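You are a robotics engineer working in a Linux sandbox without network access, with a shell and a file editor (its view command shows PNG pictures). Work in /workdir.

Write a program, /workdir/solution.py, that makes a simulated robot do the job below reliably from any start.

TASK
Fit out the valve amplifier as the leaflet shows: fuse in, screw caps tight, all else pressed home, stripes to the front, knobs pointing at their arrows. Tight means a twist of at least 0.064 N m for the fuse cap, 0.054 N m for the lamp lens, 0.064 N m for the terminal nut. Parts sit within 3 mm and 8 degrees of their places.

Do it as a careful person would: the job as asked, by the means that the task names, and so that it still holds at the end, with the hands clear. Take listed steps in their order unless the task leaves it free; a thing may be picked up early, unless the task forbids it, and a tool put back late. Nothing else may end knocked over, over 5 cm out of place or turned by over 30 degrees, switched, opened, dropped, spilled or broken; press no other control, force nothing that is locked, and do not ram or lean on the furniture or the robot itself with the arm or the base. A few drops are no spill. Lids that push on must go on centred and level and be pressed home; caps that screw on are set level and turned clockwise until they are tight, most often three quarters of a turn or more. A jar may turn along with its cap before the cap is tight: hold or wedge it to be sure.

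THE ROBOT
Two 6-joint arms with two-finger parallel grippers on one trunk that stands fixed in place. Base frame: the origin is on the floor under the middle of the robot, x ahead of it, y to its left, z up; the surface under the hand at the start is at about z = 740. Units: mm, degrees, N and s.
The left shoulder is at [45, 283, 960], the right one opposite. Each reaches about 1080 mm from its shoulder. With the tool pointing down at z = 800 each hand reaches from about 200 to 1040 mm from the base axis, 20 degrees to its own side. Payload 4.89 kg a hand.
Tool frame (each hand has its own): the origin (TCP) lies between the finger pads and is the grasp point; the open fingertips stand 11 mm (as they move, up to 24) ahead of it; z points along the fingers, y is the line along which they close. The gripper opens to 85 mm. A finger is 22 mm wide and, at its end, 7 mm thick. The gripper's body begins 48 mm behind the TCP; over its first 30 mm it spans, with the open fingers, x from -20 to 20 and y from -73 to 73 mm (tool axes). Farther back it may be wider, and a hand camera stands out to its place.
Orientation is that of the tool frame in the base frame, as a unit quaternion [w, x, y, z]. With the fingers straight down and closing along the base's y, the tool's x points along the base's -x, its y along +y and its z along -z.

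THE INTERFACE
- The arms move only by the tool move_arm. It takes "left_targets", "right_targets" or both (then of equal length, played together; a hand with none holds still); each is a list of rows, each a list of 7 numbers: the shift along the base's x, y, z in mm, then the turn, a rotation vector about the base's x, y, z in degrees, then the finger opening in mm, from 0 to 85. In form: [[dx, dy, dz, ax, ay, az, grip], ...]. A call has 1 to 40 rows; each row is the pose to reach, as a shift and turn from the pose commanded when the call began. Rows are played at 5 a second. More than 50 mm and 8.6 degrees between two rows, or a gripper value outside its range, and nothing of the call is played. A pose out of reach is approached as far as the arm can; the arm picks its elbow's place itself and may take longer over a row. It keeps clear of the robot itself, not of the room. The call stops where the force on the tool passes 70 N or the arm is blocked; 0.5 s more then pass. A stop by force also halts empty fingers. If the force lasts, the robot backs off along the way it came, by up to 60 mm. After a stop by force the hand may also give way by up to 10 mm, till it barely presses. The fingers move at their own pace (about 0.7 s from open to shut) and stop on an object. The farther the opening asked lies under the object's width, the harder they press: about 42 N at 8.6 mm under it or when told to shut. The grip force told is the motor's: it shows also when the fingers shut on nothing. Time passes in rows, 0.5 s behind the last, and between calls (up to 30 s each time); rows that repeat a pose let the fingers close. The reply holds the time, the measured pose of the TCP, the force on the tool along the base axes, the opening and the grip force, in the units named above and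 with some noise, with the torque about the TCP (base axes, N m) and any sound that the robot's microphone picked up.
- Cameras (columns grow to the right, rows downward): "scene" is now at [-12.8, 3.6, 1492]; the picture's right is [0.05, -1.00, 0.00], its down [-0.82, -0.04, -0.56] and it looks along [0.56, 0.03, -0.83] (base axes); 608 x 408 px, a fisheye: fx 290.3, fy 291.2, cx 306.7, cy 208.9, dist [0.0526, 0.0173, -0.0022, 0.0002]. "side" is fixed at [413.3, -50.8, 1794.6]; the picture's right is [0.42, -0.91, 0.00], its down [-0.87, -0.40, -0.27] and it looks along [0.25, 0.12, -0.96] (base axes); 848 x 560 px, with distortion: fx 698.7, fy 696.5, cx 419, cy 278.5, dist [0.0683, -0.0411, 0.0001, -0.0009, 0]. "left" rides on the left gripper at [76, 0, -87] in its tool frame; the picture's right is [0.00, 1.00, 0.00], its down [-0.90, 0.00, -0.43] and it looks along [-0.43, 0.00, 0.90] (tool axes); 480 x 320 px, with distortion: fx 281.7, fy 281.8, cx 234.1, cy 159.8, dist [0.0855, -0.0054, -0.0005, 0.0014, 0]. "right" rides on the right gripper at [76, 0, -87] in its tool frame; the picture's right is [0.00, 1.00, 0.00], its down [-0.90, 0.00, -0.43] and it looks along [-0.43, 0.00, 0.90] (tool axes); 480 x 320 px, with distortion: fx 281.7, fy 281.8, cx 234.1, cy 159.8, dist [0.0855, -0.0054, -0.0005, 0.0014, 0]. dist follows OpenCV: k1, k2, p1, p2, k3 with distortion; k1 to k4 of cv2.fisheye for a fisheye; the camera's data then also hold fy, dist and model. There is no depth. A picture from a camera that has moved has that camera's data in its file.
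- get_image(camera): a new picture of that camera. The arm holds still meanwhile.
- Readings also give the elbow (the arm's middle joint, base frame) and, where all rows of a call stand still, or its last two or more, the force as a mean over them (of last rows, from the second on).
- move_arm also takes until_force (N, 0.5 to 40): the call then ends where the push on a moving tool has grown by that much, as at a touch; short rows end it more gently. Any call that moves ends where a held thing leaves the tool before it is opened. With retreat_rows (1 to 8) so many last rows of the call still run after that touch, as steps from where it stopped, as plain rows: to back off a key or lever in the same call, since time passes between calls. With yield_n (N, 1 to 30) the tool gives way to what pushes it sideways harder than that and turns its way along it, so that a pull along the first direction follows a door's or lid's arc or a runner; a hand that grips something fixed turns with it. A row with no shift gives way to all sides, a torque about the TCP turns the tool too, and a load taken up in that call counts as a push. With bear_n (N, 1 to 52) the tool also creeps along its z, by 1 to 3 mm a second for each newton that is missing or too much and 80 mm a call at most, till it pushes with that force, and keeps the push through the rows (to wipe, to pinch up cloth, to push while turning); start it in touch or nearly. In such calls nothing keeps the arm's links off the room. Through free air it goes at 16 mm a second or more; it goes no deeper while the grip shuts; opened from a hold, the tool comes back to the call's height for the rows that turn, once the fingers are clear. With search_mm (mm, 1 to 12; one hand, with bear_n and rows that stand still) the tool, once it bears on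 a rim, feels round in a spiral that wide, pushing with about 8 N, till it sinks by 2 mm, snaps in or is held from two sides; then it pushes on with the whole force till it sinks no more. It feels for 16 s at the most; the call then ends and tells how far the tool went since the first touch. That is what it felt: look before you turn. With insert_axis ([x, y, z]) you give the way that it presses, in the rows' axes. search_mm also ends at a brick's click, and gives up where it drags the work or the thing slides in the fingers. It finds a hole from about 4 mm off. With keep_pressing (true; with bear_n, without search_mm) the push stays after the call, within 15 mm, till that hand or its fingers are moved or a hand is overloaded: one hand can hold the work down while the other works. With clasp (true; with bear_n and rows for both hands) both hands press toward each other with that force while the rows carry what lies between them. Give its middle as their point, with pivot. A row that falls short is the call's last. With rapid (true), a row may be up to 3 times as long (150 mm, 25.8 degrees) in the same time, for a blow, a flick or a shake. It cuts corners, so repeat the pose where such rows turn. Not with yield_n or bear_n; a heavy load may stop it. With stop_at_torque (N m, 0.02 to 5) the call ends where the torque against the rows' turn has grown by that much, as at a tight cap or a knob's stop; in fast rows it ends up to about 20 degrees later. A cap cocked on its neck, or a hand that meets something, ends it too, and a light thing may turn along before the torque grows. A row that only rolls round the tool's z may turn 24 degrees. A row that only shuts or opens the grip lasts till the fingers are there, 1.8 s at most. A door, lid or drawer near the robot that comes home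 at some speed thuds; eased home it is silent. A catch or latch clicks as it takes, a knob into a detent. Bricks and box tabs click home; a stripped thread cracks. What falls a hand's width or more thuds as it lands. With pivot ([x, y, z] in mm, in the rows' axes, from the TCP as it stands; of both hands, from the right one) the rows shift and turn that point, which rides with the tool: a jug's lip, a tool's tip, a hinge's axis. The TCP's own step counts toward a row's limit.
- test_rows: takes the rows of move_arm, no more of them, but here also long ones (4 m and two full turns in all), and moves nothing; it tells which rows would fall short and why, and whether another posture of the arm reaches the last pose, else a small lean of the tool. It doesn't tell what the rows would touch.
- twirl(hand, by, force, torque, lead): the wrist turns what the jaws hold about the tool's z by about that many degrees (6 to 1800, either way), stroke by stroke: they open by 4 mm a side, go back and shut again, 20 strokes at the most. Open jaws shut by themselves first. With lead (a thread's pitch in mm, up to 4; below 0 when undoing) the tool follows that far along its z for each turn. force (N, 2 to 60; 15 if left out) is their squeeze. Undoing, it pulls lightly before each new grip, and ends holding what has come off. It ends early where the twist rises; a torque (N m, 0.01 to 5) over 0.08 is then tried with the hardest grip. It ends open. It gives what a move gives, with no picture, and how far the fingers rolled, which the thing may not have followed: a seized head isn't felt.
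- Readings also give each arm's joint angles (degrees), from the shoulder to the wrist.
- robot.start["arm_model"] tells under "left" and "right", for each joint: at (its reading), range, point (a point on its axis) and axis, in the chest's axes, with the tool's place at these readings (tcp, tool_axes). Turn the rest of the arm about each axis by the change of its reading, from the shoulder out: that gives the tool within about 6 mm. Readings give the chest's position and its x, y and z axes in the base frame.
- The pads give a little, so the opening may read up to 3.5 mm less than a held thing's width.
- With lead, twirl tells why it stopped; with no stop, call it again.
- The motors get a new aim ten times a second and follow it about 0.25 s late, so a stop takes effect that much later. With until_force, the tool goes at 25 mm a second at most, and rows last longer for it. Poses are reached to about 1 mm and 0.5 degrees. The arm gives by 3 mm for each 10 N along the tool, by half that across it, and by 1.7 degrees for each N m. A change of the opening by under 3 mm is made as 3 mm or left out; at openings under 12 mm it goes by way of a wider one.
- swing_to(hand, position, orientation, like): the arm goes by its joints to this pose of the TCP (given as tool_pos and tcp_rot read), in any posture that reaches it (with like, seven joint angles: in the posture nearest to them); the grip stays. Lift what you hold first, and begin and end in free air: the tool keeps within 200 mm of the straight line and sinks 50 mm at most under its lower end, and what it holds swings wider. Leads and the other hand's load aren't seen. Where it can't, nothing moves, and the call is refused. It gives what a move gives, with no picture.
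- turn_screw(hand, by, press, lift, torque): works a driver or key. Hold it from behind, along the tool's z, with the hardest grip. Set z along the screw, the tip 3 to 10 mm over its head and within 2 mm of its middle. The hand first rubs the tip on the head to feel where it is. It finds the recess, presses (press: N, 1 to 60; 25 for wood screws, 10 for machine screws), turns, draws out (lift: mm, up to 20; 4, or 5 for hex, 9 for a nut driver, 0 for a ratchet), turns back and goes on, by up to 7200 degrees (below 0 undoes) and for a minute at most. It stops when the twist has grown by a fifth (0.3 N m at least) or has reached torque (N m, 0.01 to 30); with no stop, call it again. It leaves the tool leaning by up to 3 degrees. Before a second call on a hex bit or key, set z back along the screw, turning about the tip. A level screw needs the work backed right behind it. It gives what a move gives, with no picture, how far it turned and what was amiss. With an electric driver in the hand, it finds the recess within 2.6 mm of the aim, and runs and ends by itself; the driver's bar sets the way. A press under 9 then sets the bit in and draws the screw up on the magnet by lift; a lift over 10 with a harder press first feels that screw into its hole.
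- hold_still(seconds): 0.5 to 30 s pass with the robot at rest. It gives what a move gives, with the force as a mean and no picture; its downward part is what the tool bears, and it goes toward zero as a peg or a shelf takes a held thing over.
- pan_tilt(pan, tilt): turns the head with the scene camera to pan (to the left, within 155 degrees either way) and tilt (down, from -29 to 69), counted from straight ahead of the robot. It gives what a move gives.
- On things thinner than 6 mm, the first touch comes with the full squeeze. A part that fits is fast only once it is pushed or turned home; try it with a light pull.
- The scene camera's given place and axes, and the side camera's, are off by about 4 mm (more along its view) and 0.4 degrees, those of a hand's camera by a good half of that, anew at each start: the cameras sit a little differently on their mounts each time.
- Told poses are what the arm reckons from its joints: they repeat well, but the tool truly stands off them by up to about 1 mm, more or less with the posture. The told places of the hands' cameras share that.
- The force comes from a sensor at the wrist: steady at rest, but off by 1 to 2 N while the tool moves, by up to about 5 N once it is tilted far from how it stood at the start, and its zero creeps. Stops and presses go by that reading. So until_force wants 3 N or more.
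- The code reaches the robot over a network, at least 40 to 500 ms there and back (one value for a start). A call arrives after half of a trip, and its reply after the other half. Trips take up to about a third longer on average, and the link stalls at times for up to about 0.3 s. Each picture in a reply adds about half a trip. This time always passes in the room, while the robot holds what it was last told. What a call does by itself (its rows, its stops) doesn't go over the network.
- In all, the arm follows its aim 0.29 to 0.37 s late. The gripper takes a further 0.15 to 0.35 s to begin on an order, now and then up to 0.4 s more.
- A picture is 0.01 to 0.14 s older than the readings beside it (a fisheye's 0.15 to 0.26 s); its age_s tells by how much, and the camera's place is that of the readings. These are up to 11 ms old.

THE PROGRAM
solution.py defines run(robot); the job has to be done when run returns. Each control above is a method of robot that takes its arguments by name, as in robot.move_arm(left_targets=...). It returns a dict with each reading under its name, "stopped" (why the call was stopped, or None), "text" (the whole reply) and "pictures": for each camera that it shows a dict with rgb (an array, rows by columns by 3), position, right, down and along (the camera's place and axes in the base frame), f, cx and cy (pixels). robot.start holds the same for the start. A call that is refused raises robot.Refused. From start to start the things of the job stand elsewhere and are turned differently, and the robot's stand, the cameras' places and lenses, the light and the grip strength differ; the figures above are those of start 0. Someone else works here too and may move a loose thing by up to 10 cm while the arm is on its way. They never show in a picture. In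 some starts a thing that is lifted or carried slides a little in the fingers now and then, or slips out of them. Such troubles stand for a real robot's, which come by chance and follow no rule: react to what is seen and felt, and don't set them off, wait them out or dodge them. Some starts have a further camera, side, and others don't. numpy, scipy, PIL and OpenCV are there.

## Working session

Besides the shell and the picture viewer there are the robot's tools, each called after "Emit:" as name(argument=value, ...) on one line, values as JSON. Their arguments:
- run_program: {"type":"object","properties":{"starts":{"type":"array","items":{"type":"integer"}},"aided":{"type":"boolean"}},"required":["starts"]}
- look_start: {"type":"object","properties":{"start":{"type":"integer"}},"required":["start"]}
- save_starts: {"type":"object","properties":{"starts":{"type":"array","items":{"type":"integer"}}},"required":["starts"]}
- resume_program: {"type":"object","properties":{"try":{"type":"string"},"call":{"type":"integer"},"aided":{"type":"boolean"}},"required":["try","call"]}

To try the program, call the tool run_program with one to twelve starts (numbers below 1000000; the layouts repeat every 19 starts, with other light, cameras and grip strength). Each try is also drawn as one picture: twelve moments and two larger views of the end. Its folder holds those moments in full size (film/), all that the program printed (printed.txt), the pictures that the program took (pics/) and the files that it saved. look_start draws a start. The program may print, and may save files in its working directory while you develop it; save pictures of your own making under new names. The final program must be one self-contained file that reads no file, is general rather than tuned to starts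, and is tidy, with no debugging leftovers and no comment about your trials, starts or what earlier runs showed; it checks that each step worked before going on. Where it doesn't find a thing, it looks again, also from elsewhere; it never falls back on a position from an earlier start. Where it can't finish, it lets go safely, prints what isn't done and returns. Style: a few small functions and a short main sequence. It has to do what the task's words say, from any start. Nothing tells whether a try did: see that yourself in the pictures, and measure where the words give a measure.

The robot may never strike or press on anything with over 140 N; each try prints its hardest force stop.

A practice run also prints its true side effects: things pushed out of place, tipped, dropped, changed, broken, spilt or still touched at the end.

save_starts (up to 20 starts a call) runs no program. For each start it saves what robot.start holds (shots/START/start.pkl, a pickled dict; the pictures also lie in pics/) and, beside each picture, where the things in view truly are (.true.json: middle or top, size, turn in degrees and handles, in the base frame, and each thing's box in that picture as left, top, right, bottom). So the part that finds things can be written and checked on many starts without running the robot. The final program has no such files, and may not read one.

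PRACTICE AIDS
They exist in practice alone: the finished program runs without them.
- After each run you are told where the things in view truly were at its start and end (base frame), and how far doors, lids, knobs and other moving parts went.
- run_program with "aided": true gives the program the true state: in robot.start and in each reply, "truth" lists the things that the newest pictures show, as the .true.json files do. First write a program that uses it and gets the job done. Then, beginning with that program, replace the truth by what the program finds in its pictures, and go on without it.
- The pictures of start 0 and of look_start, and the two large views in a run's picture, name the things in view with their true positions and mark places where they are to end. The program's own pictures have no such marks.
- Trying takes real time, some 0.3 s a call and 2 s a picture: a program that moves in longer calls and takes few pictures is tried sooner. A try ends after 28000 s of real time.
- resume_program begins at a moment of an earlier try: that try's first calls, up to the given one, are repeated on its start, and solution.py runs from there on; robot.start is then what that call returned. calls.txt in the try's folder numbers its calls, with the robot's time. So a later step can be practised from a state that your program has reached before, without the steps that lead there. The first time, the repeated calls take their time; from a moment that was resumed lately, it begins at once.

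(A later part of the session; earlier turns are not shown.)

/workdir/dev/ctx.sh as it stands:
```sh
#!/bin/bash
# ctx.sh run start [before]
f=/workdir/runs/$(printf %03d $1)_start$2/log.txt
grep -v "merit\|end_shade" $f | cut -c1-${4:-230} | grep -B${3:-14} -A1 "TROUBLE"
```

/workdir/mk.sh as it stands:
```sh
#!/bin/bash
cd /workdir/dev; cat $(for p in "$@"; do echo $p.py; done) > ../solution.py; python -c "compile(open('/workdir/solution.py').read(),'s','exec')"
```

```bash
cd /workdir; cat all.sh; wc -l dev/[a-i]_*.py dev/z_dev.py; cat dev/cfg.json; dev/ctx.sh 37 153 | head -120
```

```text
#!/bin/bash
/workdir/mk.sh a_core b_solid c_things d_arm e_parts f_bench g_plan h_skills i_main "$@"
   95 dev/a_core.py
  331 dev/b_solid.py
   53 dev/c_things.py
  172 dev/d_arm.py
  206 dev/e_parts.py
  241 dev/f_bench.py
  147 dev/g_plan.py
  290 dev/h_skills.py
   70 dev/i_main.py
  112 dev/z_dev.py
 1717 total
{"troubles":7}
   0      0  survey 
 136    214  survey -> chassis [638.9  44.8] -89.9 rack [598.6 299.9] -0.0 cloud 57679 red nut 581,-277 0.84*0.57; lamp lens 456,87 0.77*0.55; black nut 436,-226 0.64*0.62; knob 538,-236 0.61*0.64; knob 473,-61 0.62*0.59; knob 720
 136    214  fill =========== 0 fuse real 173 cpu 23
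 136    214   take_hold left [493.6 334.  790.1 390.    0. ] w6 o20 c16.9 to [576.6 172.7 792. ]
 142    242    refit -> fuse [494.  334.1 760. ] S180 q0.65 | err [-1.   0.1  0. ] dyaw -0 tilt 0 n44
 145    249   install 
 149    254    refit_chassis -> [-0.1  0.6  0.6] 0.0 q0.91 n30 err [-1.2  0.4] HELD fuse [576.1 172.4 847.8] S120 q0.00 | err [-0.9 -0.6 -0.2] dyaw -0 tilt 1 gap 6.3
 151    261    sink -> -0.6 F5 [576.7 173.4 837.9 -29.5   0.4] [0.3, -0.2, 0.4]
 153    264   press 
 156    272    sink -> -0.4 F4 [577.6 172.3 847.5 -30.1  -0.3] [0.1, -0.2, 0.9]
 157    273   is_home -> True fuse [576.5 173.2 808.6] S120 q0.00 | err [ -0.5   0.2 -39.4] dyaw 0 tilt 1
 157    273  fill =========== 1 fuse cap real 203 cpu 25
 157    273   take_hold right [ 672.  -629.5  774.1  240.     0. ] w18 o32 c9.3 to [576.6 172.7 802. ]
 163    286    refit -> fuse cap [ 672.1 -630.3  752.8] S0 q0.21 | err [ -14.9 -480.3    3.8] dyaw 90 tilt 90 n66
 164    289  TROUBLE the fingers met something on their way to the fuse cap ['run', 'fill_all', 'fill', 'advance', 'take_hold']
 164    289  last reply: t: 289.4 left_tool_pos: [279.4, 639.8, 1079.3] left_tcp_rot: [-0.003, -0.174, 0.985, 0.0] left_contact_force: [-0.1, -0.3, -0.6] left_moment: [0.03, -0.01, -0.01] left_finger_gap: 0.0 left_grip_force: 30.2
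 164    289  let_go 
 165    292  survey 
 222    384  survey -> chassis [639.4  45.1] -89.9 rack [598.6 299.9] -0.1 cloud 57679 red nut 581,-277 0.84*0.57; lamp lens 456,87 0.78*0.57; black nut 436,-226 0.66*0.62; knob 538,-236 0.64*0.63; knob 473,-61 0.62*0.57; knob 720
 222    384  fill =========== 1 fuse cap real 267 cpu 34
 222    384   take_hold right [704.3  92.8 824.1  75.    0. ] w18 o32 c8.3 to [577.1 172.9 802. ]
 227    404    refit -> fuse cap [699.8  91.5 802.8] S0 q0.26 | err [ 12.8 241.5  53.8] dyaw 90 tilt 90 n64
 227    404   take_hold right [699.8  91.5 824.1 120.    0. ] w18 o32 c8.3 to [577.1 172.9 802. ]
 229    408    refit -> fuse cap [700.5  93.5 802.8] S0 q0.27 | err [ 13.5 243.5  53.8] dyaw 90 tilt 90 n66
 233    416  TROUBLE the fingers did not close on the fuse cap ['run', 'fill_all', 'fill', 'advance', 'take_hold']
 233    416  last reply: t: 415.9 left_tool_pos: [281.2, 640.0, 1080.4] left_tcp_rot: [-0.001, -0.174, 0.985, 0.002] left_contact_force: [0.4, -0.2, -0.5] left_moment: [0.02, 0.08, 0.0] left_finger_gap: 85.2 left_grip_force: 0.1 l
 233    416  let_go 
 234    419  survey 
 291    516  survey -> chassis [639.4  45.2] -89.8 rack [598.6 299.9] 0.0 cloud 57679 fuse cap 701,94 0.31*0.26; red nut 581,-277 0.84*0.59; lamp lens 456,87 0.75*0.54; knob 538,-236 0.63*0.64; black nut 436,-226 0.64*0.62; knob 7
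 291    516  fill =========== 1 fuse cap real 334 cpu 44
 291    516   take_hold right [700.5  93.5 824.1  75.    0. ] w18 o32 c8.3 to [577.1 173.  802. ]
 295    534    refit -> fuse cap [699.4  91.8 802.8] S0 q0.27 | err [ 12.4 241.8  53.8] dyaw 90 tilt 90 n65
 299    542  TROUBLE the fingers did not close on the fuse cap ['run', 'fill_all', 'fill', 'advance', 'take_hold']
 299    542  last reply: t: 542.0 left_tool_pos: [280.2, 640.9, 1079.8] left_tcp_rot: [-0.001, -0.171, 0.985, -0.001] left_contact_force: [0.3, -0.5, -0.1] left_moment: [0.07, 0.06, 0.01] left_finger_gap: 85.2 left_grip_force: 0.1
--
 354    632  survey -> chassis [639.5  45.2] -89.9 rack [598.8 299.9] -0.0 cloud 57679 red nut 581,-277 0.84*0.55; lamp lens 456,87 0.76*0.55; black nut 436,-225 0.66*0.61; knob 538,-235 0.62*0.63; knob 473,-60 0.61*0.56; knob 720
 354    632  fill =========== 1 fuse cap real 394 cpu 55
 354    632   find_bottom 
 363    658    refit -> fuse cap [698.7 -26.2 799.1] L-14 q0.21 | err [ 11.7 123.8  50.1] yaw -180 tilt 90 n120
 363    658    pattern -> -0.24
 363    658    pattern -> -0.18
 363    658   find_bottom -> fuse cap [698.7 -26.2 799.1] L166 q0.27 | err [ 11.7 123.8  50.1] yaw -180 tilt 90
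 363    658   take_hold right [701.3 -15.2 818.6  76.4 -30. ] w26 o40 c21.1 to [ 567.7 -379.7  749.1]
 369    673    refit -> fuse cap [704.3 -26.7 799.1] L163 q0.21 | err [ 17.3 123.3  50.1] yaw -180 tilt 90 n66
 369    673   take_hold right [707.5 -15.9 818.6  73.2 -30. ] w26 o40 c26.0 to [ 567.2 -383.7  749.1]
 372    680    refit -> fuse cap [708.3 -28.1 799.1] L175 q0.23 | err [ 21.3 121.9  50.1] yaw -180 tilt 90 n64
 372    680   take_hold right [709.3 -16.9 818.6  85.  -30. ] w26 o40 c22.2 to [ 565.4 -387.3  749.1]
 375    689    refit -> fuse cap [715.1 -35.5 799.1] L180 q0.28 | err [ 28.1 114.5  50.1] yaw -180 tilt 90 n64
 375    689   roll_out fuse cap [715.1 -35.5 799.1] L180 q0.27 | err [ 28.1 114.5  50.1] yaw -180 tilt 90
 375    689  TROUBLE no fingertip gets there ['run', 'fill_all', 'fill', 'advance', 'roll_out', 'fingertip_over']
 375    689  last reply: taken
 375    689  let_go 
 376    693  survey 
 432    784  survey -> chassis [639.4  45. ] -89.8 rack [598.7 299.7] -0.0 cloud 57679 red nut 581,-277 0.84*0.56; lamp lens 456,87 0.78*0.57; knob 538,-236 0.61*0.67; black nut 436,-226 0.65*0.60; knob 720,-193 0.59*0.59; knob 47
 432    784  fill =========== 1 fuse cap real 483 cpu 80
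 432    784   take_hold right [ 671.9 -629.4  774.1  270.     0. ] w18 o32 c8.3 to [577.  172.8 802. ]
 437    803    refit -> fuse cap [ 678.2 -629.5  752.8] S0 q0.26 | err [  -8.8 -479.5    3.8] dyaw 90 tilt 90 n67
 437    803   take_hold right [ 678.2 -629.5  774.1  270.     0. ] w18 o32 c8.3 to [577.  172.8 802. ]
 439    805    refit -> fuse cap [ 678.2 -630.2  752.8] S0 q0.26 | err [  -8.8 -480.2    3.8] dyaw 90 tilt 90 n66
 440    808  TROUBLE the fingers met something on their way to the fuse cap ['run', 'fill_all', 'fill', 'advance', 'take_hold']
 440    808  last reply: t: 808.2 left_tool_pos: [279.9, 640.8, 1079.7] left_tcp_rot: [-0.002, -0.174, 0.985, 0.0] left_contact_force: [0.6, -0.6, -0.9] left_moment: [0.09, 0.09, -0.01] left_finger_gap: 85.2 left_grip_force: 0.0 l
 440    808  let_go 
 441    811  survey 
 494    896  survey -> chassis [639.5  45.1] -89.9 rack [598.6 299.8] -0.0 cloud 57679 lamp lens 456,87 0.76*0.58; red nut 581,-277 0.83*0.53; black nut 436,-226 0.66*0.62; knob 538,-235 0.64*0.62; knob 720,-193 0.59*0.56; knob 47
 494    896  fill =========== 1 fuse cap real 541 cpu 89
 494    896   take_hold right [ 671.6 -629.1  774.1   30.     0. ] w18 o32 c10.2 to [577.1 172.9 802. ]
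 498    914  TROUBLE the right arm fell short ['run', 'fill_all', 'fill', 'advance', 'take_hold', 'travel', 'glide']
 498    914  last reply: t: 913.8 left_tool_pos: [279.7, 640.6, 1080.8] left_tcp_rot: [-0.002, -0.175, 0.985, -0.001] left_contact_force: [0.6, -0.2, -0.8] left_moment: [0.03, 0.08, -0.02] left_finger_gap: 85.2 left_grip_force: 0.
 498    914  let_go 
 499    916  survey 
 501    918   STOP stopped in row 3 (right hand): the held thing left the tool; the commanded pose is now the measured one
 501    918  TROUBLE the right arm was stopped in row 3 (right hand): the held thing left the tool; the commanded pose is now the measured one ['run', 'survey', 'park', 'travel', 'glide']
 501    918  last reply: t: 918.4 left_tool_pos: [280.4, 640.0, 1080.0] left_tcp_rot: [-0.001, -0.175, 0.985, 0.003] left_contact_force: [0.9, -1.0, -0.6] left_moment: [0.14, 0.13, 0.0] left_finger_gap: 85.2 left_grip_force: 0.0 l
 501    918  let_go 
 502    921  survey 
 556   1006  survey -> chassis [639.4  45.1] -89.8 rack [598.6 299.8] -0.0 cloud 57679 red nut 581,-277 0.84*0.56; lamp lens 456,87 0.78*0.57; knob 538,-235 0.62*0.65; black nut 436,-226 0.65*0.59; knob 473,-61 0.60*0.56; knob 720
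 556   1006  fill =========== 1 fuse cap real 600 cpu 99
 556   1006   find_bottom 
 564   1034    refit -> fuse cap [575.2 542.5 749.1] L90 q0.37 | err [-111.8  692.5    0.1] yaw -180 tilt 90 n144
 564   1034    pattern -> -0.08
 564   1034    pattern -> -0.15
 564   1034   find_bottom -> fuse cap [575.2 542.5 749.1] L90 q0.42 | err [-111.8  692.5    0.1] yaw -180 tilt 90
 564   1034   take_hold left [575.  565.6 765.3  90.4 -55. ] w18 o32 c11.9 to [ 555. -380.  740.]
 568   1048    refit -> fuse cap [576.1 538.5 749.1] L91 q0.35 | err [-110.9  688.5    0.1] yaw -180 tilt 90 n80
 568   1048   take_hold left [575.6 561.7 765.3  91.2 -55. ] w18 o32 c11.9 to [ 555. -380.  740.]
 570   1054    refit -> fuse cap [575.8 537.1 749.1] L92 q0.39 | err [-111.2  687.1    0.1] yaw -180 tilt 90 n80
 572   1059  TROUBLE the fingers met something on their way to the fuse cap ['run', 'fill_all', 'fill', 'advance', 'take_hold']
 572   1059  last reply: t: 1058.6 left_tool_pos: [574.6, 571.4, 774.5] left_tcp_rot: [0.317, 0.641, -0.613, 0.336] left_contact_force: [-0.2, -3.1, 0.7] left_moment: [0.19, -0.02, 0.04] left_finger_gap: 32.4 left_grip_force: 0.2 
```

```bash
cd /workdir/dev; cat a_core.py b_solid.py c_things.py
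```

```text
"""Fit out the valve amplifier, part by part, in the order of its leaflet.

Lengths are in mm, angles in degrees. A pose is a 4 x 4 matrix in the base frame.
A stance is [x, y, z, heading, lean] of a tool: the heading is the way its camera
faces, and the lean swings the fingers from straight down toward the heading.
"""
from collections import Counter
from contextlib import suppress
from dataclasses import dataclass, replace
from functools import cache, partial
from itertools import product

import cv2
import numpy as np
from scipy.ndimage import distance_transform_edt, gaussian_filter, maximum_filter
from scipy.optimize import least_squares
from scipy.signal import fftconvolve
from scipy.spatial import Delaunay, cKDTree
from scipy.spatial.transform import Rotation

TABLE = 740.0
UP = np.array([0.0, 0.0, 1.0])


class Trouble(Exception):
    """A step went amiss and has to be looked at anew."""


# ---------------------------------------------------------------- geometry

def unit(v):
    return v / (np.linalg.norm(v, axis=-1, keepdims=True) + 1e-12)


def wrap(angle, period=360.0):
    return (angle + period / 2) % period - period / 2


def bearing(v):
    return np.degrees(np.arctan2(v[..., 1], v[..., 0]))


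def spoke(angle):
    a = np.radians(angle)
    return np.stack([np.cos(a), np.sin(a), 0 * a], -1)


def pose(place=(0, 0, 0), turn=(0, 0, 0)):
    """The pose with this origin and this rotation vector."""
    m = np.eye(4)
    m[:3, :3] = Rotation.from_rotvec(np.array(turn, float), degrees=True).as_matrix()
    m[:3, 3] = place
    return m


def upright(place, yaw=0.0):
    return pose(place, (0, 0, yaw))


def inverse(m):
    return np.linalg.inv(m)


def carry(m, points):
    return np.asarray(points, float) @ np.swapaxes(m[..., :3, :3], -1, -2) + (
        m[..., None, :3, 3] if m.ndim > 2 else m[:3, 3])


def turn_between(a, b):
    """The rotation vector that takes the axes of pose a to those of pose b."""
    return Rotation.from_matrix(b[..., :3, :3] @ a[:3, :3].T).as_rotvec(degrees=True)


def tool_pose(stance):
    stance = np.asarray(stance, float)
    ahead, lean = spoke(stance[..., 3]), np.radians(stance[..., 4:])
    m = np.zeros(stance.shape[:-1] + (4, 4))
    m[..., :3, 0] = -ahead * np.cos(lean) - UP * np.sin(lean)
    m[..., :3, 1] = spoke(stance[..., 3] + 90)
    m[..., :3, 2] = ahead * np.sin(lean) - UP * np.cos(lean)
    m[..., :3, 3] = stance[..., :3]
    m[..., 3, 3] = 1
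    return m


def stance_of(tool):
    lean = np.degrees(np.arctan2(-tool[2, 0], -tool[2, 2]))
    return np.array([*tool[:3, 3], wrap(bearing(tool[:3, 1]) - 90), lean])


def between(start, end, step, turn):
    """Evenly spaced stances that follow start and finish with end."""
    way = np.asarray(end, float) - start
    count = max(1, int(np.ceil(max(np.linalg.norm(way[:3]) / step, np.linalg.norm(way[3:]) / turn))))
    return start + np.arange(1, count + 1)[:, None] / count * way


# ---------------------------------------------------------------- solids and outlines

@dataclass
class Solid:
    """A box, or a cylinder round its z, given by its middle's pose and half its sizes."""
    at: np.ndarray
    half: np.ndarray
    round: bool = False

    def moved(self, by):
        return Solid(by @ self.at, self.half, self.round)

    def distance(self, points):
        q = np.abs((points - self.at[:3, 3]) @ self.at[:3, :3])
        if self.round:
            q = np.stack([np.hypot(q[..., 0], q[..., 1]), q[..., 2]], -1) - self.half[1:]
        else:
            q = q - self.half
        return np.linalg.norm(np.maximum(q, 0), axis=-1) + np.minimum(q.max(-1), 0)

    def corners(self, margin=0.0):
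        if self.round:
            local = np.vstack([spoke(np.arange(0, 360, 20)) + UP * z for z in (-1, 1)])
        else:
            local = np.array(list(product((-1, 0, 1), repeat=3)))
        return carry(self.at, local * (self.half + margin))

    def balls(self):
        """Spheres that about fill the solid, as rows of centre and radius."""
        radius = min(self.half.min(), 14)
        inner = np.array(list(product(*(np.linspace(radius - h, h - radius, int(np.ceil((h - radius) / (0.8 * radius))) + 1)
                                        for h in self.half))))
        if self.round:
            inner[:, :2] *= np.minimum(1, (self.half[0] - radius) / np.hypot(inner[:, :1] + 1e-9, inner[:, 1:2]))
        return np.c_[carry(self.at, inner), np.full(len(inner), radius)]


def box(low, high):
    return Solid(pose(np.add(low, high) / 2), np.abs(np.subtract(high, low)) / 2)


def drum(radius, bottom, top, x=0.0, y=0.0):
    return Solid(pose((x, y, (bottom + top) / 2)), np.array([radius, radius, (top - bottom) / 2]), True)


def clearance(solids, points, radii=0.0, enough=40.0):
    """How far each sphere stays from the nearest solid, counted up to enough."""
    room = np.full(points.shape[:-1], float(enough))
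    flat = points.reshape(-1, 3)
    bounds = box(flat.min(0), flat.max(0))
    for solid in solids:
        if bounds.distance(solid.at[:3, 3]) < np.linalg.norm(solid.half) + np.max(radii) + enough:
            room = np.minimum(room, solid.distance(points) - radii)
    return room


def arc(centre, radius, angles, shade=0):
    """Outline rows: point, direction, and whether the right side is brighter (1) or darker (-1)."""
    angles = np.asarray(angles, float)
    return np.c_[centre + radius * spoke(angles), spoke(angles + 90), np.full(len(angles), shade)]


def line(start, end, count, shade=0):
    way = np.subtract(end, start)
    share = (np.arange(count)[:, None] + 0.5) / count
    return np.c_[start + share * way, np.tile([*unit(way), shade], (count, 1))]


def polygon(corners, spacing, shade=0):
    ends = zip(corners, np.roll(corners, -1, 0))
    return np.vstack([line(a, b, int(np.linalg.norm(b - a) / spacing) + 1, shade) for a, b in ends])


def rectangle(x, y, z):
    return np.array([(x, -y, z), (x, y, z), (-x, y, z), (-x, -y, z)], float)


def lathe_outline(profile, eye):
    """The rims and flanks that show from eye of a round thing, given as (radius, height) from below."""
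    corners = np.array([(0, profile[0][1]), *profile, (0, profile[-1][1])], float)
    normals = unit(np.diff(corners, axis=0)[:, ::-1] * [1, -1])
    angles, toward, away = np.arange(5.0, 360, 10), bearing(eye), max(np.hypot(*eye[:2]), 1e-6)
    offsets = normals[:, 1] * eye[2] - (normals * corners[:-1]).sum(1)
    faces = normals[:, :1] * away * np.cos(np.radians(angles - toward)) + offsets[:, None] > 0
    rows = []
    for i, (radius, height) in enumerate(profile):
        sharp = normals[i] @ normals[i + 1] < 0.6
        rows.append(arc(UP * height, radius, angles[faces[i] | faces[i + 1] if sharp else faces[i] ^ faces[i + 1]]))
    for low, high, normal, offset in zip(corners[1:], corners[2:], normals[1:], offsets[1:]):
        count = int(min((high[1] - low[1]) * np.hypot(*unit(eye)[:2]) / 1.6, 18))
        if count and abs(offset) < normal[0] * away:
            for side in np.array([-1, 1]) * np.degrees(np.arccos(-offset / normal[0] / away)):
                rows.append(line(*(r * spoke(toward + side) + UP * z for r, z in (low, high)), count))
    return np.vstack(rows)


# ---------------------------------------------------------------- seeing

MOUNT = pose((75.6, 0, -86.8), (0, -25.43, 0)) @ pose(turn=(0, 0, 90))
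SHIFTS, TURNS = np.eye(6)[:3], np.eye(6)[3:]
SLIDING = np.array([SHIFTS[0], SHIFTS[1], TURNS[2]])


def fingertip(gap):
    """How far the fingertips stand ahead of the TCP."""
    return np.sqrt(57.5 ** 2 - (gap / 2 - 5.7) ** 2) - 33.3


def finger_solids(gap):
    tip = fingertip(gap)
    pieces = [(11, 0, 7.5, 0, 15), (11, 0, 14, 6, 42), (14, 0, 33, 40, 60), (19, -gap / 2, 66 - 0.4 * gap, 58, 85)]
    return [box((-x, side * (gap / 2 + inner), tip - back), (x, side * (gap / 2 + outer), tip - front))
            for side in (-1, 1) for x, inner, outer, front, back in pieces]


class View:
    """A hand camera's picture, freed of lens distortion, and where it was taken from."""

    def __init__(self, picture, arm):
        self.arm, self.gap = arm, arm.gap
        axes = np.array([picture["right"], picture["down"], picture["along"]]).T
        self.tool = pose(arm.tool[:3, 3], Rotation.from_matrix(axes @ MOUNT[:3, :3].T).as_rotvec(degrees=True))
        self.lens = np.array([[picture["f"], 0, picture["cx"]], [0, picture["fy"], picture["cy"]], [0, 0, 1]])
        height, width = picture["rgb"].shape[:2]
        u, v = cv2.initUndistortRectifyMap(self.lens, np.array(picture["dist"], float), None, self.lens,
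                                           (width, height), cv2.CV_32FC1)
        rgb = picture["rgb"].astype(np.float32)
        self.rgb = cv2.GaussianBlur(cv2.remap(rgb, u, v, cv2.INTER_CUBIC, borderMode=cv2.BORDER_REPLICATE), (0, 0), 0.5)
        self.grain = 1.0 + 2 * np.median(np.linalg.norm(np.diff(self.rgb, axis=1), axis=-1))
        self.frame = (u > 2) & (u < width - 3) & (v > 2) & (v < height - 3)
        self.frame &= ~self.cover([s.moved(self.tool) for s in finger_solids(self.gap)], 1.5)

    @property
    def camera(self):
        return self.tool @ self.arm.mount

    @property
    def eye(self):
        return self.camera[:3, 3]

    def project(self, points, mount=None):
        camera = self.camera if mount is None else self.tool @ mount
        local = (points - camera[:3, 3]) @ camera[:3, :3]
        return local[..., :2] / np.maximum(local[..., 2:], 3) * self.lens.diagonal()[:2] + self.lens[:2, 2]

    def sample(self, uv):
        """Colours at pixel places, which come as rows by columns by 2."""
        return cv2.remap(self.rgb, uv.astype(np.float32), None, cv2.INTER_CUBIC, borderMode=cv2.BORDER_REPLICATE)

    def cover(self, solids, margin=0.0):
        """The pixels that these solids fill."""
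        mask = np.zeros(self.rgb.shape[:2], np.uint8)
        for solid in solids:
            hull = cv2.convexHull(self.project(solid.corners(margin)).round().astype(np.int32))
            cv2.fillConvexPoly(mask, hull, 1)
        return mask > 0

    def shows(self, points, hidden=None):
        u, v = np.moveaxis(self.project(points).round().astype(int), -1, 0)
        height, width = self.frame.shape
        clear = self.frame if hidden is None else self.frame & ~hidden
        return (u >= 0) & (u < width) & (v >= 0) & (v < height) & clear[v % height, u % width]

    def in_front(self, solids, point):
        """The pixels filled by those solids that may hide something at point."""
        ray = point + np.linspace(0, 1, 40)[:, None] ** 2 * (self.eye - point)
        return self.cover([s for s in solids if np.argmin(s.distance(ray)) > 0], 1.5)


class Trace:
    """How much of an edge a view shows beside each point of an outline."""
    STEP = 0.5

    def __init__(self, view, rows, place, reach, hidden):
        points = carry(place, rows[:, :3])
        shown = view.shows(points, hidden)
        self.view, self.local, self.points = view, rows[shown, :3], points[shown]
        if not len(self.points):
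            return
        self.uv = view.project(self.points)
        along = unit(view.project(self.points + 0.1 * rows[shown, 3:6] @ place[:3, :3].T) - self.uv)
        self.normal = along[:, ::-1] * [-1, 1]
        count = int(reach * view.lens[0, 0] / np.linalg.norm(view.eye - self.points.mean(0)) / self.STEP) + 4
        self.offsets = np.arange(-count, count + 1) * self.STEP
        across = np.arange(-count - 1, count + 2)[None, :, None] * self.STEP * self.normal[:, None]
        colour = sum(view.sample((self.uv + side * along)[:, None] + across) for side in (-1, 0, 1)) / 3
        change = colour[:, 2:] - colour[:, :-2]
        shade = rows[shown, 6:]
        self.change = np.linalg.norm(change, axis=-1) * (shade * change.sum(-1) >= 0)
        self.strength = self.change / (self.change + 2 * view.grain)

    def nearest(self, within):
        """Offset and strength of the best edge within so many pixels of each point."""
        left, mid, right = self.change[:, :-2], self.change[:, 1:-1], self.change[:, 2:]
        offset = self.offsets[1:-1] + self.STEP * (left - right) / np.minimum(2 * (left - 2 * mid + right), -1e-6)
        strength = self.strength[:, 1:-1] * (mid >= left) * (mid > right)
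        merit = strength * np.exp(-0.5 * (offset / within) ** 2)
        best = np.arange(len(mid)), merit.argmax(1)
        return np.where(merit[best] > 0.02, offset[best], 0), np.where(merit[best] > 0.02, strength[best], 0)

    def rates(self, place, moves):
        """Pixels by which each point crosses its edge for one unit of each move of the thing."""
        moved = [carry(nudged(place, 0.1 * move), self.local) for move in moves]
        return np.stack([((self.view.project(m) - self.uv) * self.normal).sum(1) * 10 for m in moved], 1)


def nudged(place, twist):
    """The pose after a shift and a turn about its own origin, both in base axes."""
    m = pose(turn=twist[3:]) @ place
    m[:3, 3] = place[:3, 3] + twist[:3]
    return m


def trace(views, outline, place, reach, hidden):
    traces = [Trace(v, outline(carry(inverse(place), v.eye)), place, reach, h) for v, h in zip(views, hidden)]
    return [t for t in traces if len(t.points) >= 6]


def fit(views, outline, place, moves, reach, solids=(), covers=()):
    """Slide an outline onto the edges in the views, by up to reach units of each move.

    Solids may hide it and covers do. Returns the pose, the mean edge strength along the
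    outline (0 to 1) and the number of points seen.
    """
    sample = outline(np.array([0, 100.0, 200]))[:, :3]
    hidden = [v.in_front(solids, carry(place, sample.mean(0))) | v.cover(covers, 1) for v in views]
    lever = np.linalg.norm(sample, axis=1).max()
    unit_size = np.linalg.norm(moves[:, :3], axis=1) + np.radians(np.linalg.norm(moves[:, 3:], axis=1)) * lever
    tries = np.random.default_rng(0).uniform(-1, 1, (60 * 3 ** min(len(moves), 4), len(moves)))
    for span in [s for s in (reach, reach / 3) if s > 1] + [0, 0, 0]:
        traces = trace(views, outline, place, 1.3 * span * np.linalg.norm(unit_size), hidden)
        if not traces:
            return place, 0.0, 0
        step = search_step(traces, place, moves, tries * span) if span else polish_step(traces, place, moves)
        place = nudged(place, step @ moves)
    found = [t.nearest(1.0) for t in trace(views, outline, place, 0, hidden)] or [([], [])]
    offset, strength = np.concatenate(found, 1)
    return place, np.sum(strength * np.exp(-(offset / 0.9) ** 2)) / max(len(offset), 1), len(offset)


def search_step(traces, place, moves, steps):
    total = -0.01 * sum(len(t.points) for t in traces) * (steps ** 2).sum(1) / (steps ** 2).max()
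    for t in traces:
        index = (t.rates(place, moves) @ steps.T - t.offsets[0]) / t.STEP + 0.5
        ridge = t.strength - 0.7 * cv2.blur(t.strength, (13, 1))
        total += np.take_along_axis(ridge, index.astype(int).clip(0, len(t.offsets) - 1), 1).sum(0)
    return steps[total.argmax()]


def polish_step(traces, place, moves):
    rates = np.vstack([t.rates(place, moves) for t in traces])
    offset, strength = np.concatenate([t.nearest(1.2) for t in traces], 1)
    step = np.zeros(len(moves))
    for _ in range(4):
        weighted = rates.T * strength ** 2 / (1 + ((offset - rates @ step) / 0.5) ** 2)
        step = np.linalg.solve(weighted @ rates + 0.03 * np.eye(len(moves)), weighted @ offset)
    return step


def level_grid(low, high, z, pitch):
    x, y = np.meshgrid(np.arange(low[0], high[0], pitch), np.arange(low[1], high[1], pitch), indexing="ij")
    return np.stack([x, y, np.full_like(x, z)], -1)


def edge_field(views, grid, solids=()):
    """The edges that the views show in a level grid, as complex numbers: their strength, and twice their angle."""
    total, weights = np.zeros(grid.shape[:2], np.complex64), np.full(grid.shape[:2], 0.02, np.float32)
    for view in views:
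        shown = np.argwhere(view.shows(grid[::10, ::10])) * 10
        if not len(shown):
            continue
        window = tuple(slice(max(a - 10, 0), b + 10) for a, b in zip(shown.min(0), shown.max(0)))
        uv = view.project(grid[window]).astype(np.float32)
        colour = cv2.GaussianBlur(view.sample(uv), (0, 0), 0.7)
        x, y = cv2.Sobel(colour, -1, 0, 1) / 4, cv2.Sobel(colour, -1, 1, 0) / 4
        xx, xy, yy = (cv2.transform(a * b, np.ones((1, 3))) for a, b in ((x, x), (x, y), (y, y)))
        clear = cv2.erode((view.frame & ~view.cover(solids, 2)).astype(np.float32), np.ones((5, 5)))
        weight = cv2.remap(clear, uv, None, cv2.INTER_LINEAR) * unit(view.eye - grid[window])[..., 2] ** 4
        total[window] += weight * (xx - yy + 2j * xy) / (xx + yy + (1.5 * view.grain) ** 2)
        weights[window] += weight
    return gaussian_filter(total / weights, 0.6)


def sightings(edges, grid, rows, yaws, count, allowed=True):
    """The poses in the grid at which a flat outline best matches an edge field, with their scores."""
    pitch = grid[1, 0, 0] - grid[0, 0, 0]
    size = int(np.linalg.norm(rows[:, :2], axis=1).max() / pitch) + 1
    scores = []
    for yaw in yaws:
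        cells = size - np.round(carry(upright(0, yaw), rows[:, :3])[:, :2] / pitch).astype(int)
        kernel = np.zeros((2 * size + 1,) * 2, np.complex64)
        np.add.at(kernel, tuple(cells.T), -np.exp(-2j * np.radians(bearing(rows[:, 3:5]) + yaw)) / len(rows))
        scores.append(fftconvolve(edges, kernel, "same").real * allowed)
    best, which = np.max(scores, 0), np.argmax(scores, 0)
    peaks = np.argwhere((best == maximum_filter(best, size)) & (best > 0.05))
    peaks = sorted(map(tuple, peaks), key=lambda cell: -best[cell])[:count]
    return [(upright(grid[cell], yaws[which[cell]]), best[cell]) for cell in peaks]


def stereo_points(view, neighbours):
    """The points of textured surfaces on which two views from either side agree with this one."""
    def texture(v):
        colour = cv2.pyrDown(np.log(v.rgb.clip(0) + 30))
        return (colour - cv2.blur(colour, (5, 1))) * cv2.erode(v.frame.astype(np.uint8), np.ones((3, 11)))[::2, ::2, None]

    def mean(image):
        return cv2.blur(cv2.transform(image, np.ones((1, 3))), (5, 5))

    half = np.diag([0.5, 0.5, 1.0])
    own, rays, depths = texture(view), inverse(half @ view.lens), 1 / np.linspace(1 / 800, 1 / 160, 130)
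    energy, match = mean(own ** 2), np.ones((len(depths), *own.shape[:2]), np.float32)
    for other in neighbours:
        theirs, step = texture(other), inverse(other.camera) @ view.camera
        for layer, depth in zip(match, depths):
            plane = half @ other.lens @ (step[:3, :3] + np.outer(step[:3, 3], UP) / depth) @ rays
            seen = cv2.warpPerspective(theirs, plane, own.shape[1::-1], flags=cv2.WARP_INVERSE_MAP | cv2.INTER_LINEAR)
            np.minimum(layer, 2 * mean(own * seen) / (energy + mean(seen ** 2) + 1e-4), out=layer)
    best = match.argmax(0)
    rival = np.where(np.abs(np.arange(len(depths))[:, None, None] - best) > 5, match, -1).max(0)
    v, u = np.nonzero((match.max(0) > np.maximum(0.7, rival + 0.08)) & (np.abs(own).max(-1) > 0.015))
    return carry(view.camera, np.c_[u, v, np.ones(len(u))] @ rays.T * depths[best[v, u], None])


def scan(rows):
    """The points above the table that show in rows of views taken side by side, without strays and phantoms in mid-air."""
    points = np.vstack([stereo_points(b, (a, c)) for row in rows for a, b, c in zip(row, row[1:], row[2:])])
    points = points[points[:, 2] > TABLE + 13]
    points = points[cKDTree(points).query(points, [30])[0][:, 0] < 18]
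    return points[(points[:, 2] < TABLE + 200) | (cKDTree(points).query(points - 100 * UP)[0] < 60)]


# ---------------------------------------------------------------- the chassis and the rack

PLATE_MOVES = SLIDING * [[1], [1], [0.4]]
BENCH = (300, -650), (1100, 650)
DECK = 50.0
SHELF = 20.0
CIRCLE = np.arange(7.5, 360, 15)
RINGS = [(-88, -3, 20), (88, -3, 20), (0, 58, 19), (-48, 58, 15), (48, 58, 15)]
DECK_RINGS = np.vstack([arc((x, y, DECK), r, CIRCLE, shade) for x, y, outer in RINGS
                        for r, shade in ((outer, 1), (11.7, -1))])
DECK_MARKS = np.vstack([DECK_RINGS, polygon(rectangle(149.5, 89.5, DECK), 12, -1)])
CHASSIS = [box((-150, -90, 0), (150, 90, DECK)), drum(9, DECK, 72, -128, -62), drum(9, DECK, 61, -87, -62),
           *(drum(4, DECK, 65, x, -62) for x in (-42, 0, 42)), *(drum(5, DECK, 68, x, -62) for x in (87, 128)),
           *(drum(13, DECK, 57, x, -3) for x in (-29, 29)),
           *(box((side * 82, 47, DECK), (side * 146, 74, 106)) for side in (-1, 1)),
           *(box((side * 89, 33, DECK), (side * 139, 88, 100)) for side in (-1, 1))]
RACK = box((-135, -62.5, 0), (135, 62.5, SHELF))
RACK_HOLES = [(-35, 34, SHELF), (35, 34, SHELF)]
RACK_MARKS = np.vstack([polygon(rectangle(135, 62.5, SHELF), 6), *(arc(hole, 8, np.arange(0, 360, 8)) for hole in RACK_HOLES)])


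def find_plate(views, marks, former, solids=()):
    """The pose of a thing on the table whose level top carries these marks, or None. It turns little from a former pose."""
    grid = level_grid(*BENCH, TABLE + marks[0, 2], 2.5)
    yaws, least = (np.arange(0, 360, 2), 0.4) if former is None else (bearing(former[:3, 0]) + np.arange(-40, 41, 2), 0.3)
    for place, score in sightings(edge_field(views, grid, solids), grid, marks, yaws, 1):
        if score > least:
            return fit(views, lambda eye: marks, nudged(place, -marks[0, 2] * SHIFTS[2]), PLATE_MOVES, 6, solids)[0]


def calibrate(views, chassis):
    """Find how the camera sits on its hand from views of the deck from all round; returns the chassis's pose."""
    arm, free = views[0].arm, np.vstack([SLIDING, SHIFTS[2]]) * [[1], [1], [0.3], [1]]
    for reach in (9, 2, 0):
        seen = [fit([view], lambda eye: DECK_MARKS, chassis, free, reach) for view in views]
        traces = [Trace(view, DECK_RINGS, place, 0, None) for view, (place, quality, _) in zip(views, seen) if quality > 0.4]
        edges = [(t, *t.nearest(1.2)) for t in traces if len(t.points) > 20]
        if len(edges) < 4:
            raise Trouble("the deck did not show well enough to set up a camera")

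        def guess(x, start=upright([*chassis[:2, 3], TABLE], bearing(chassis[:3, 0]))):
            return MOUNT @ pose(x[:3], x[3:6]), nudged(start, np.r_[x[6:9], 0, 0, x[9]])

        def misfit(x):
            mount, place = guess(x)
            off = np.concatenate([(((t.view.project(carry(place, t.local), mount) - t.uv) * t.normal).sum(1) - offset)
                                  * strength for t, offset, strength in edges])
            return np.r_[off / np.sqrt(1 + np.abs(off) / 0.3), x[:3] / 5, x[3:6] / 0.6, x[8] / 2]

        arm.mount, chassis = guess(least_squares(misfit, np.zeros(10)).x)
    return chassis
```

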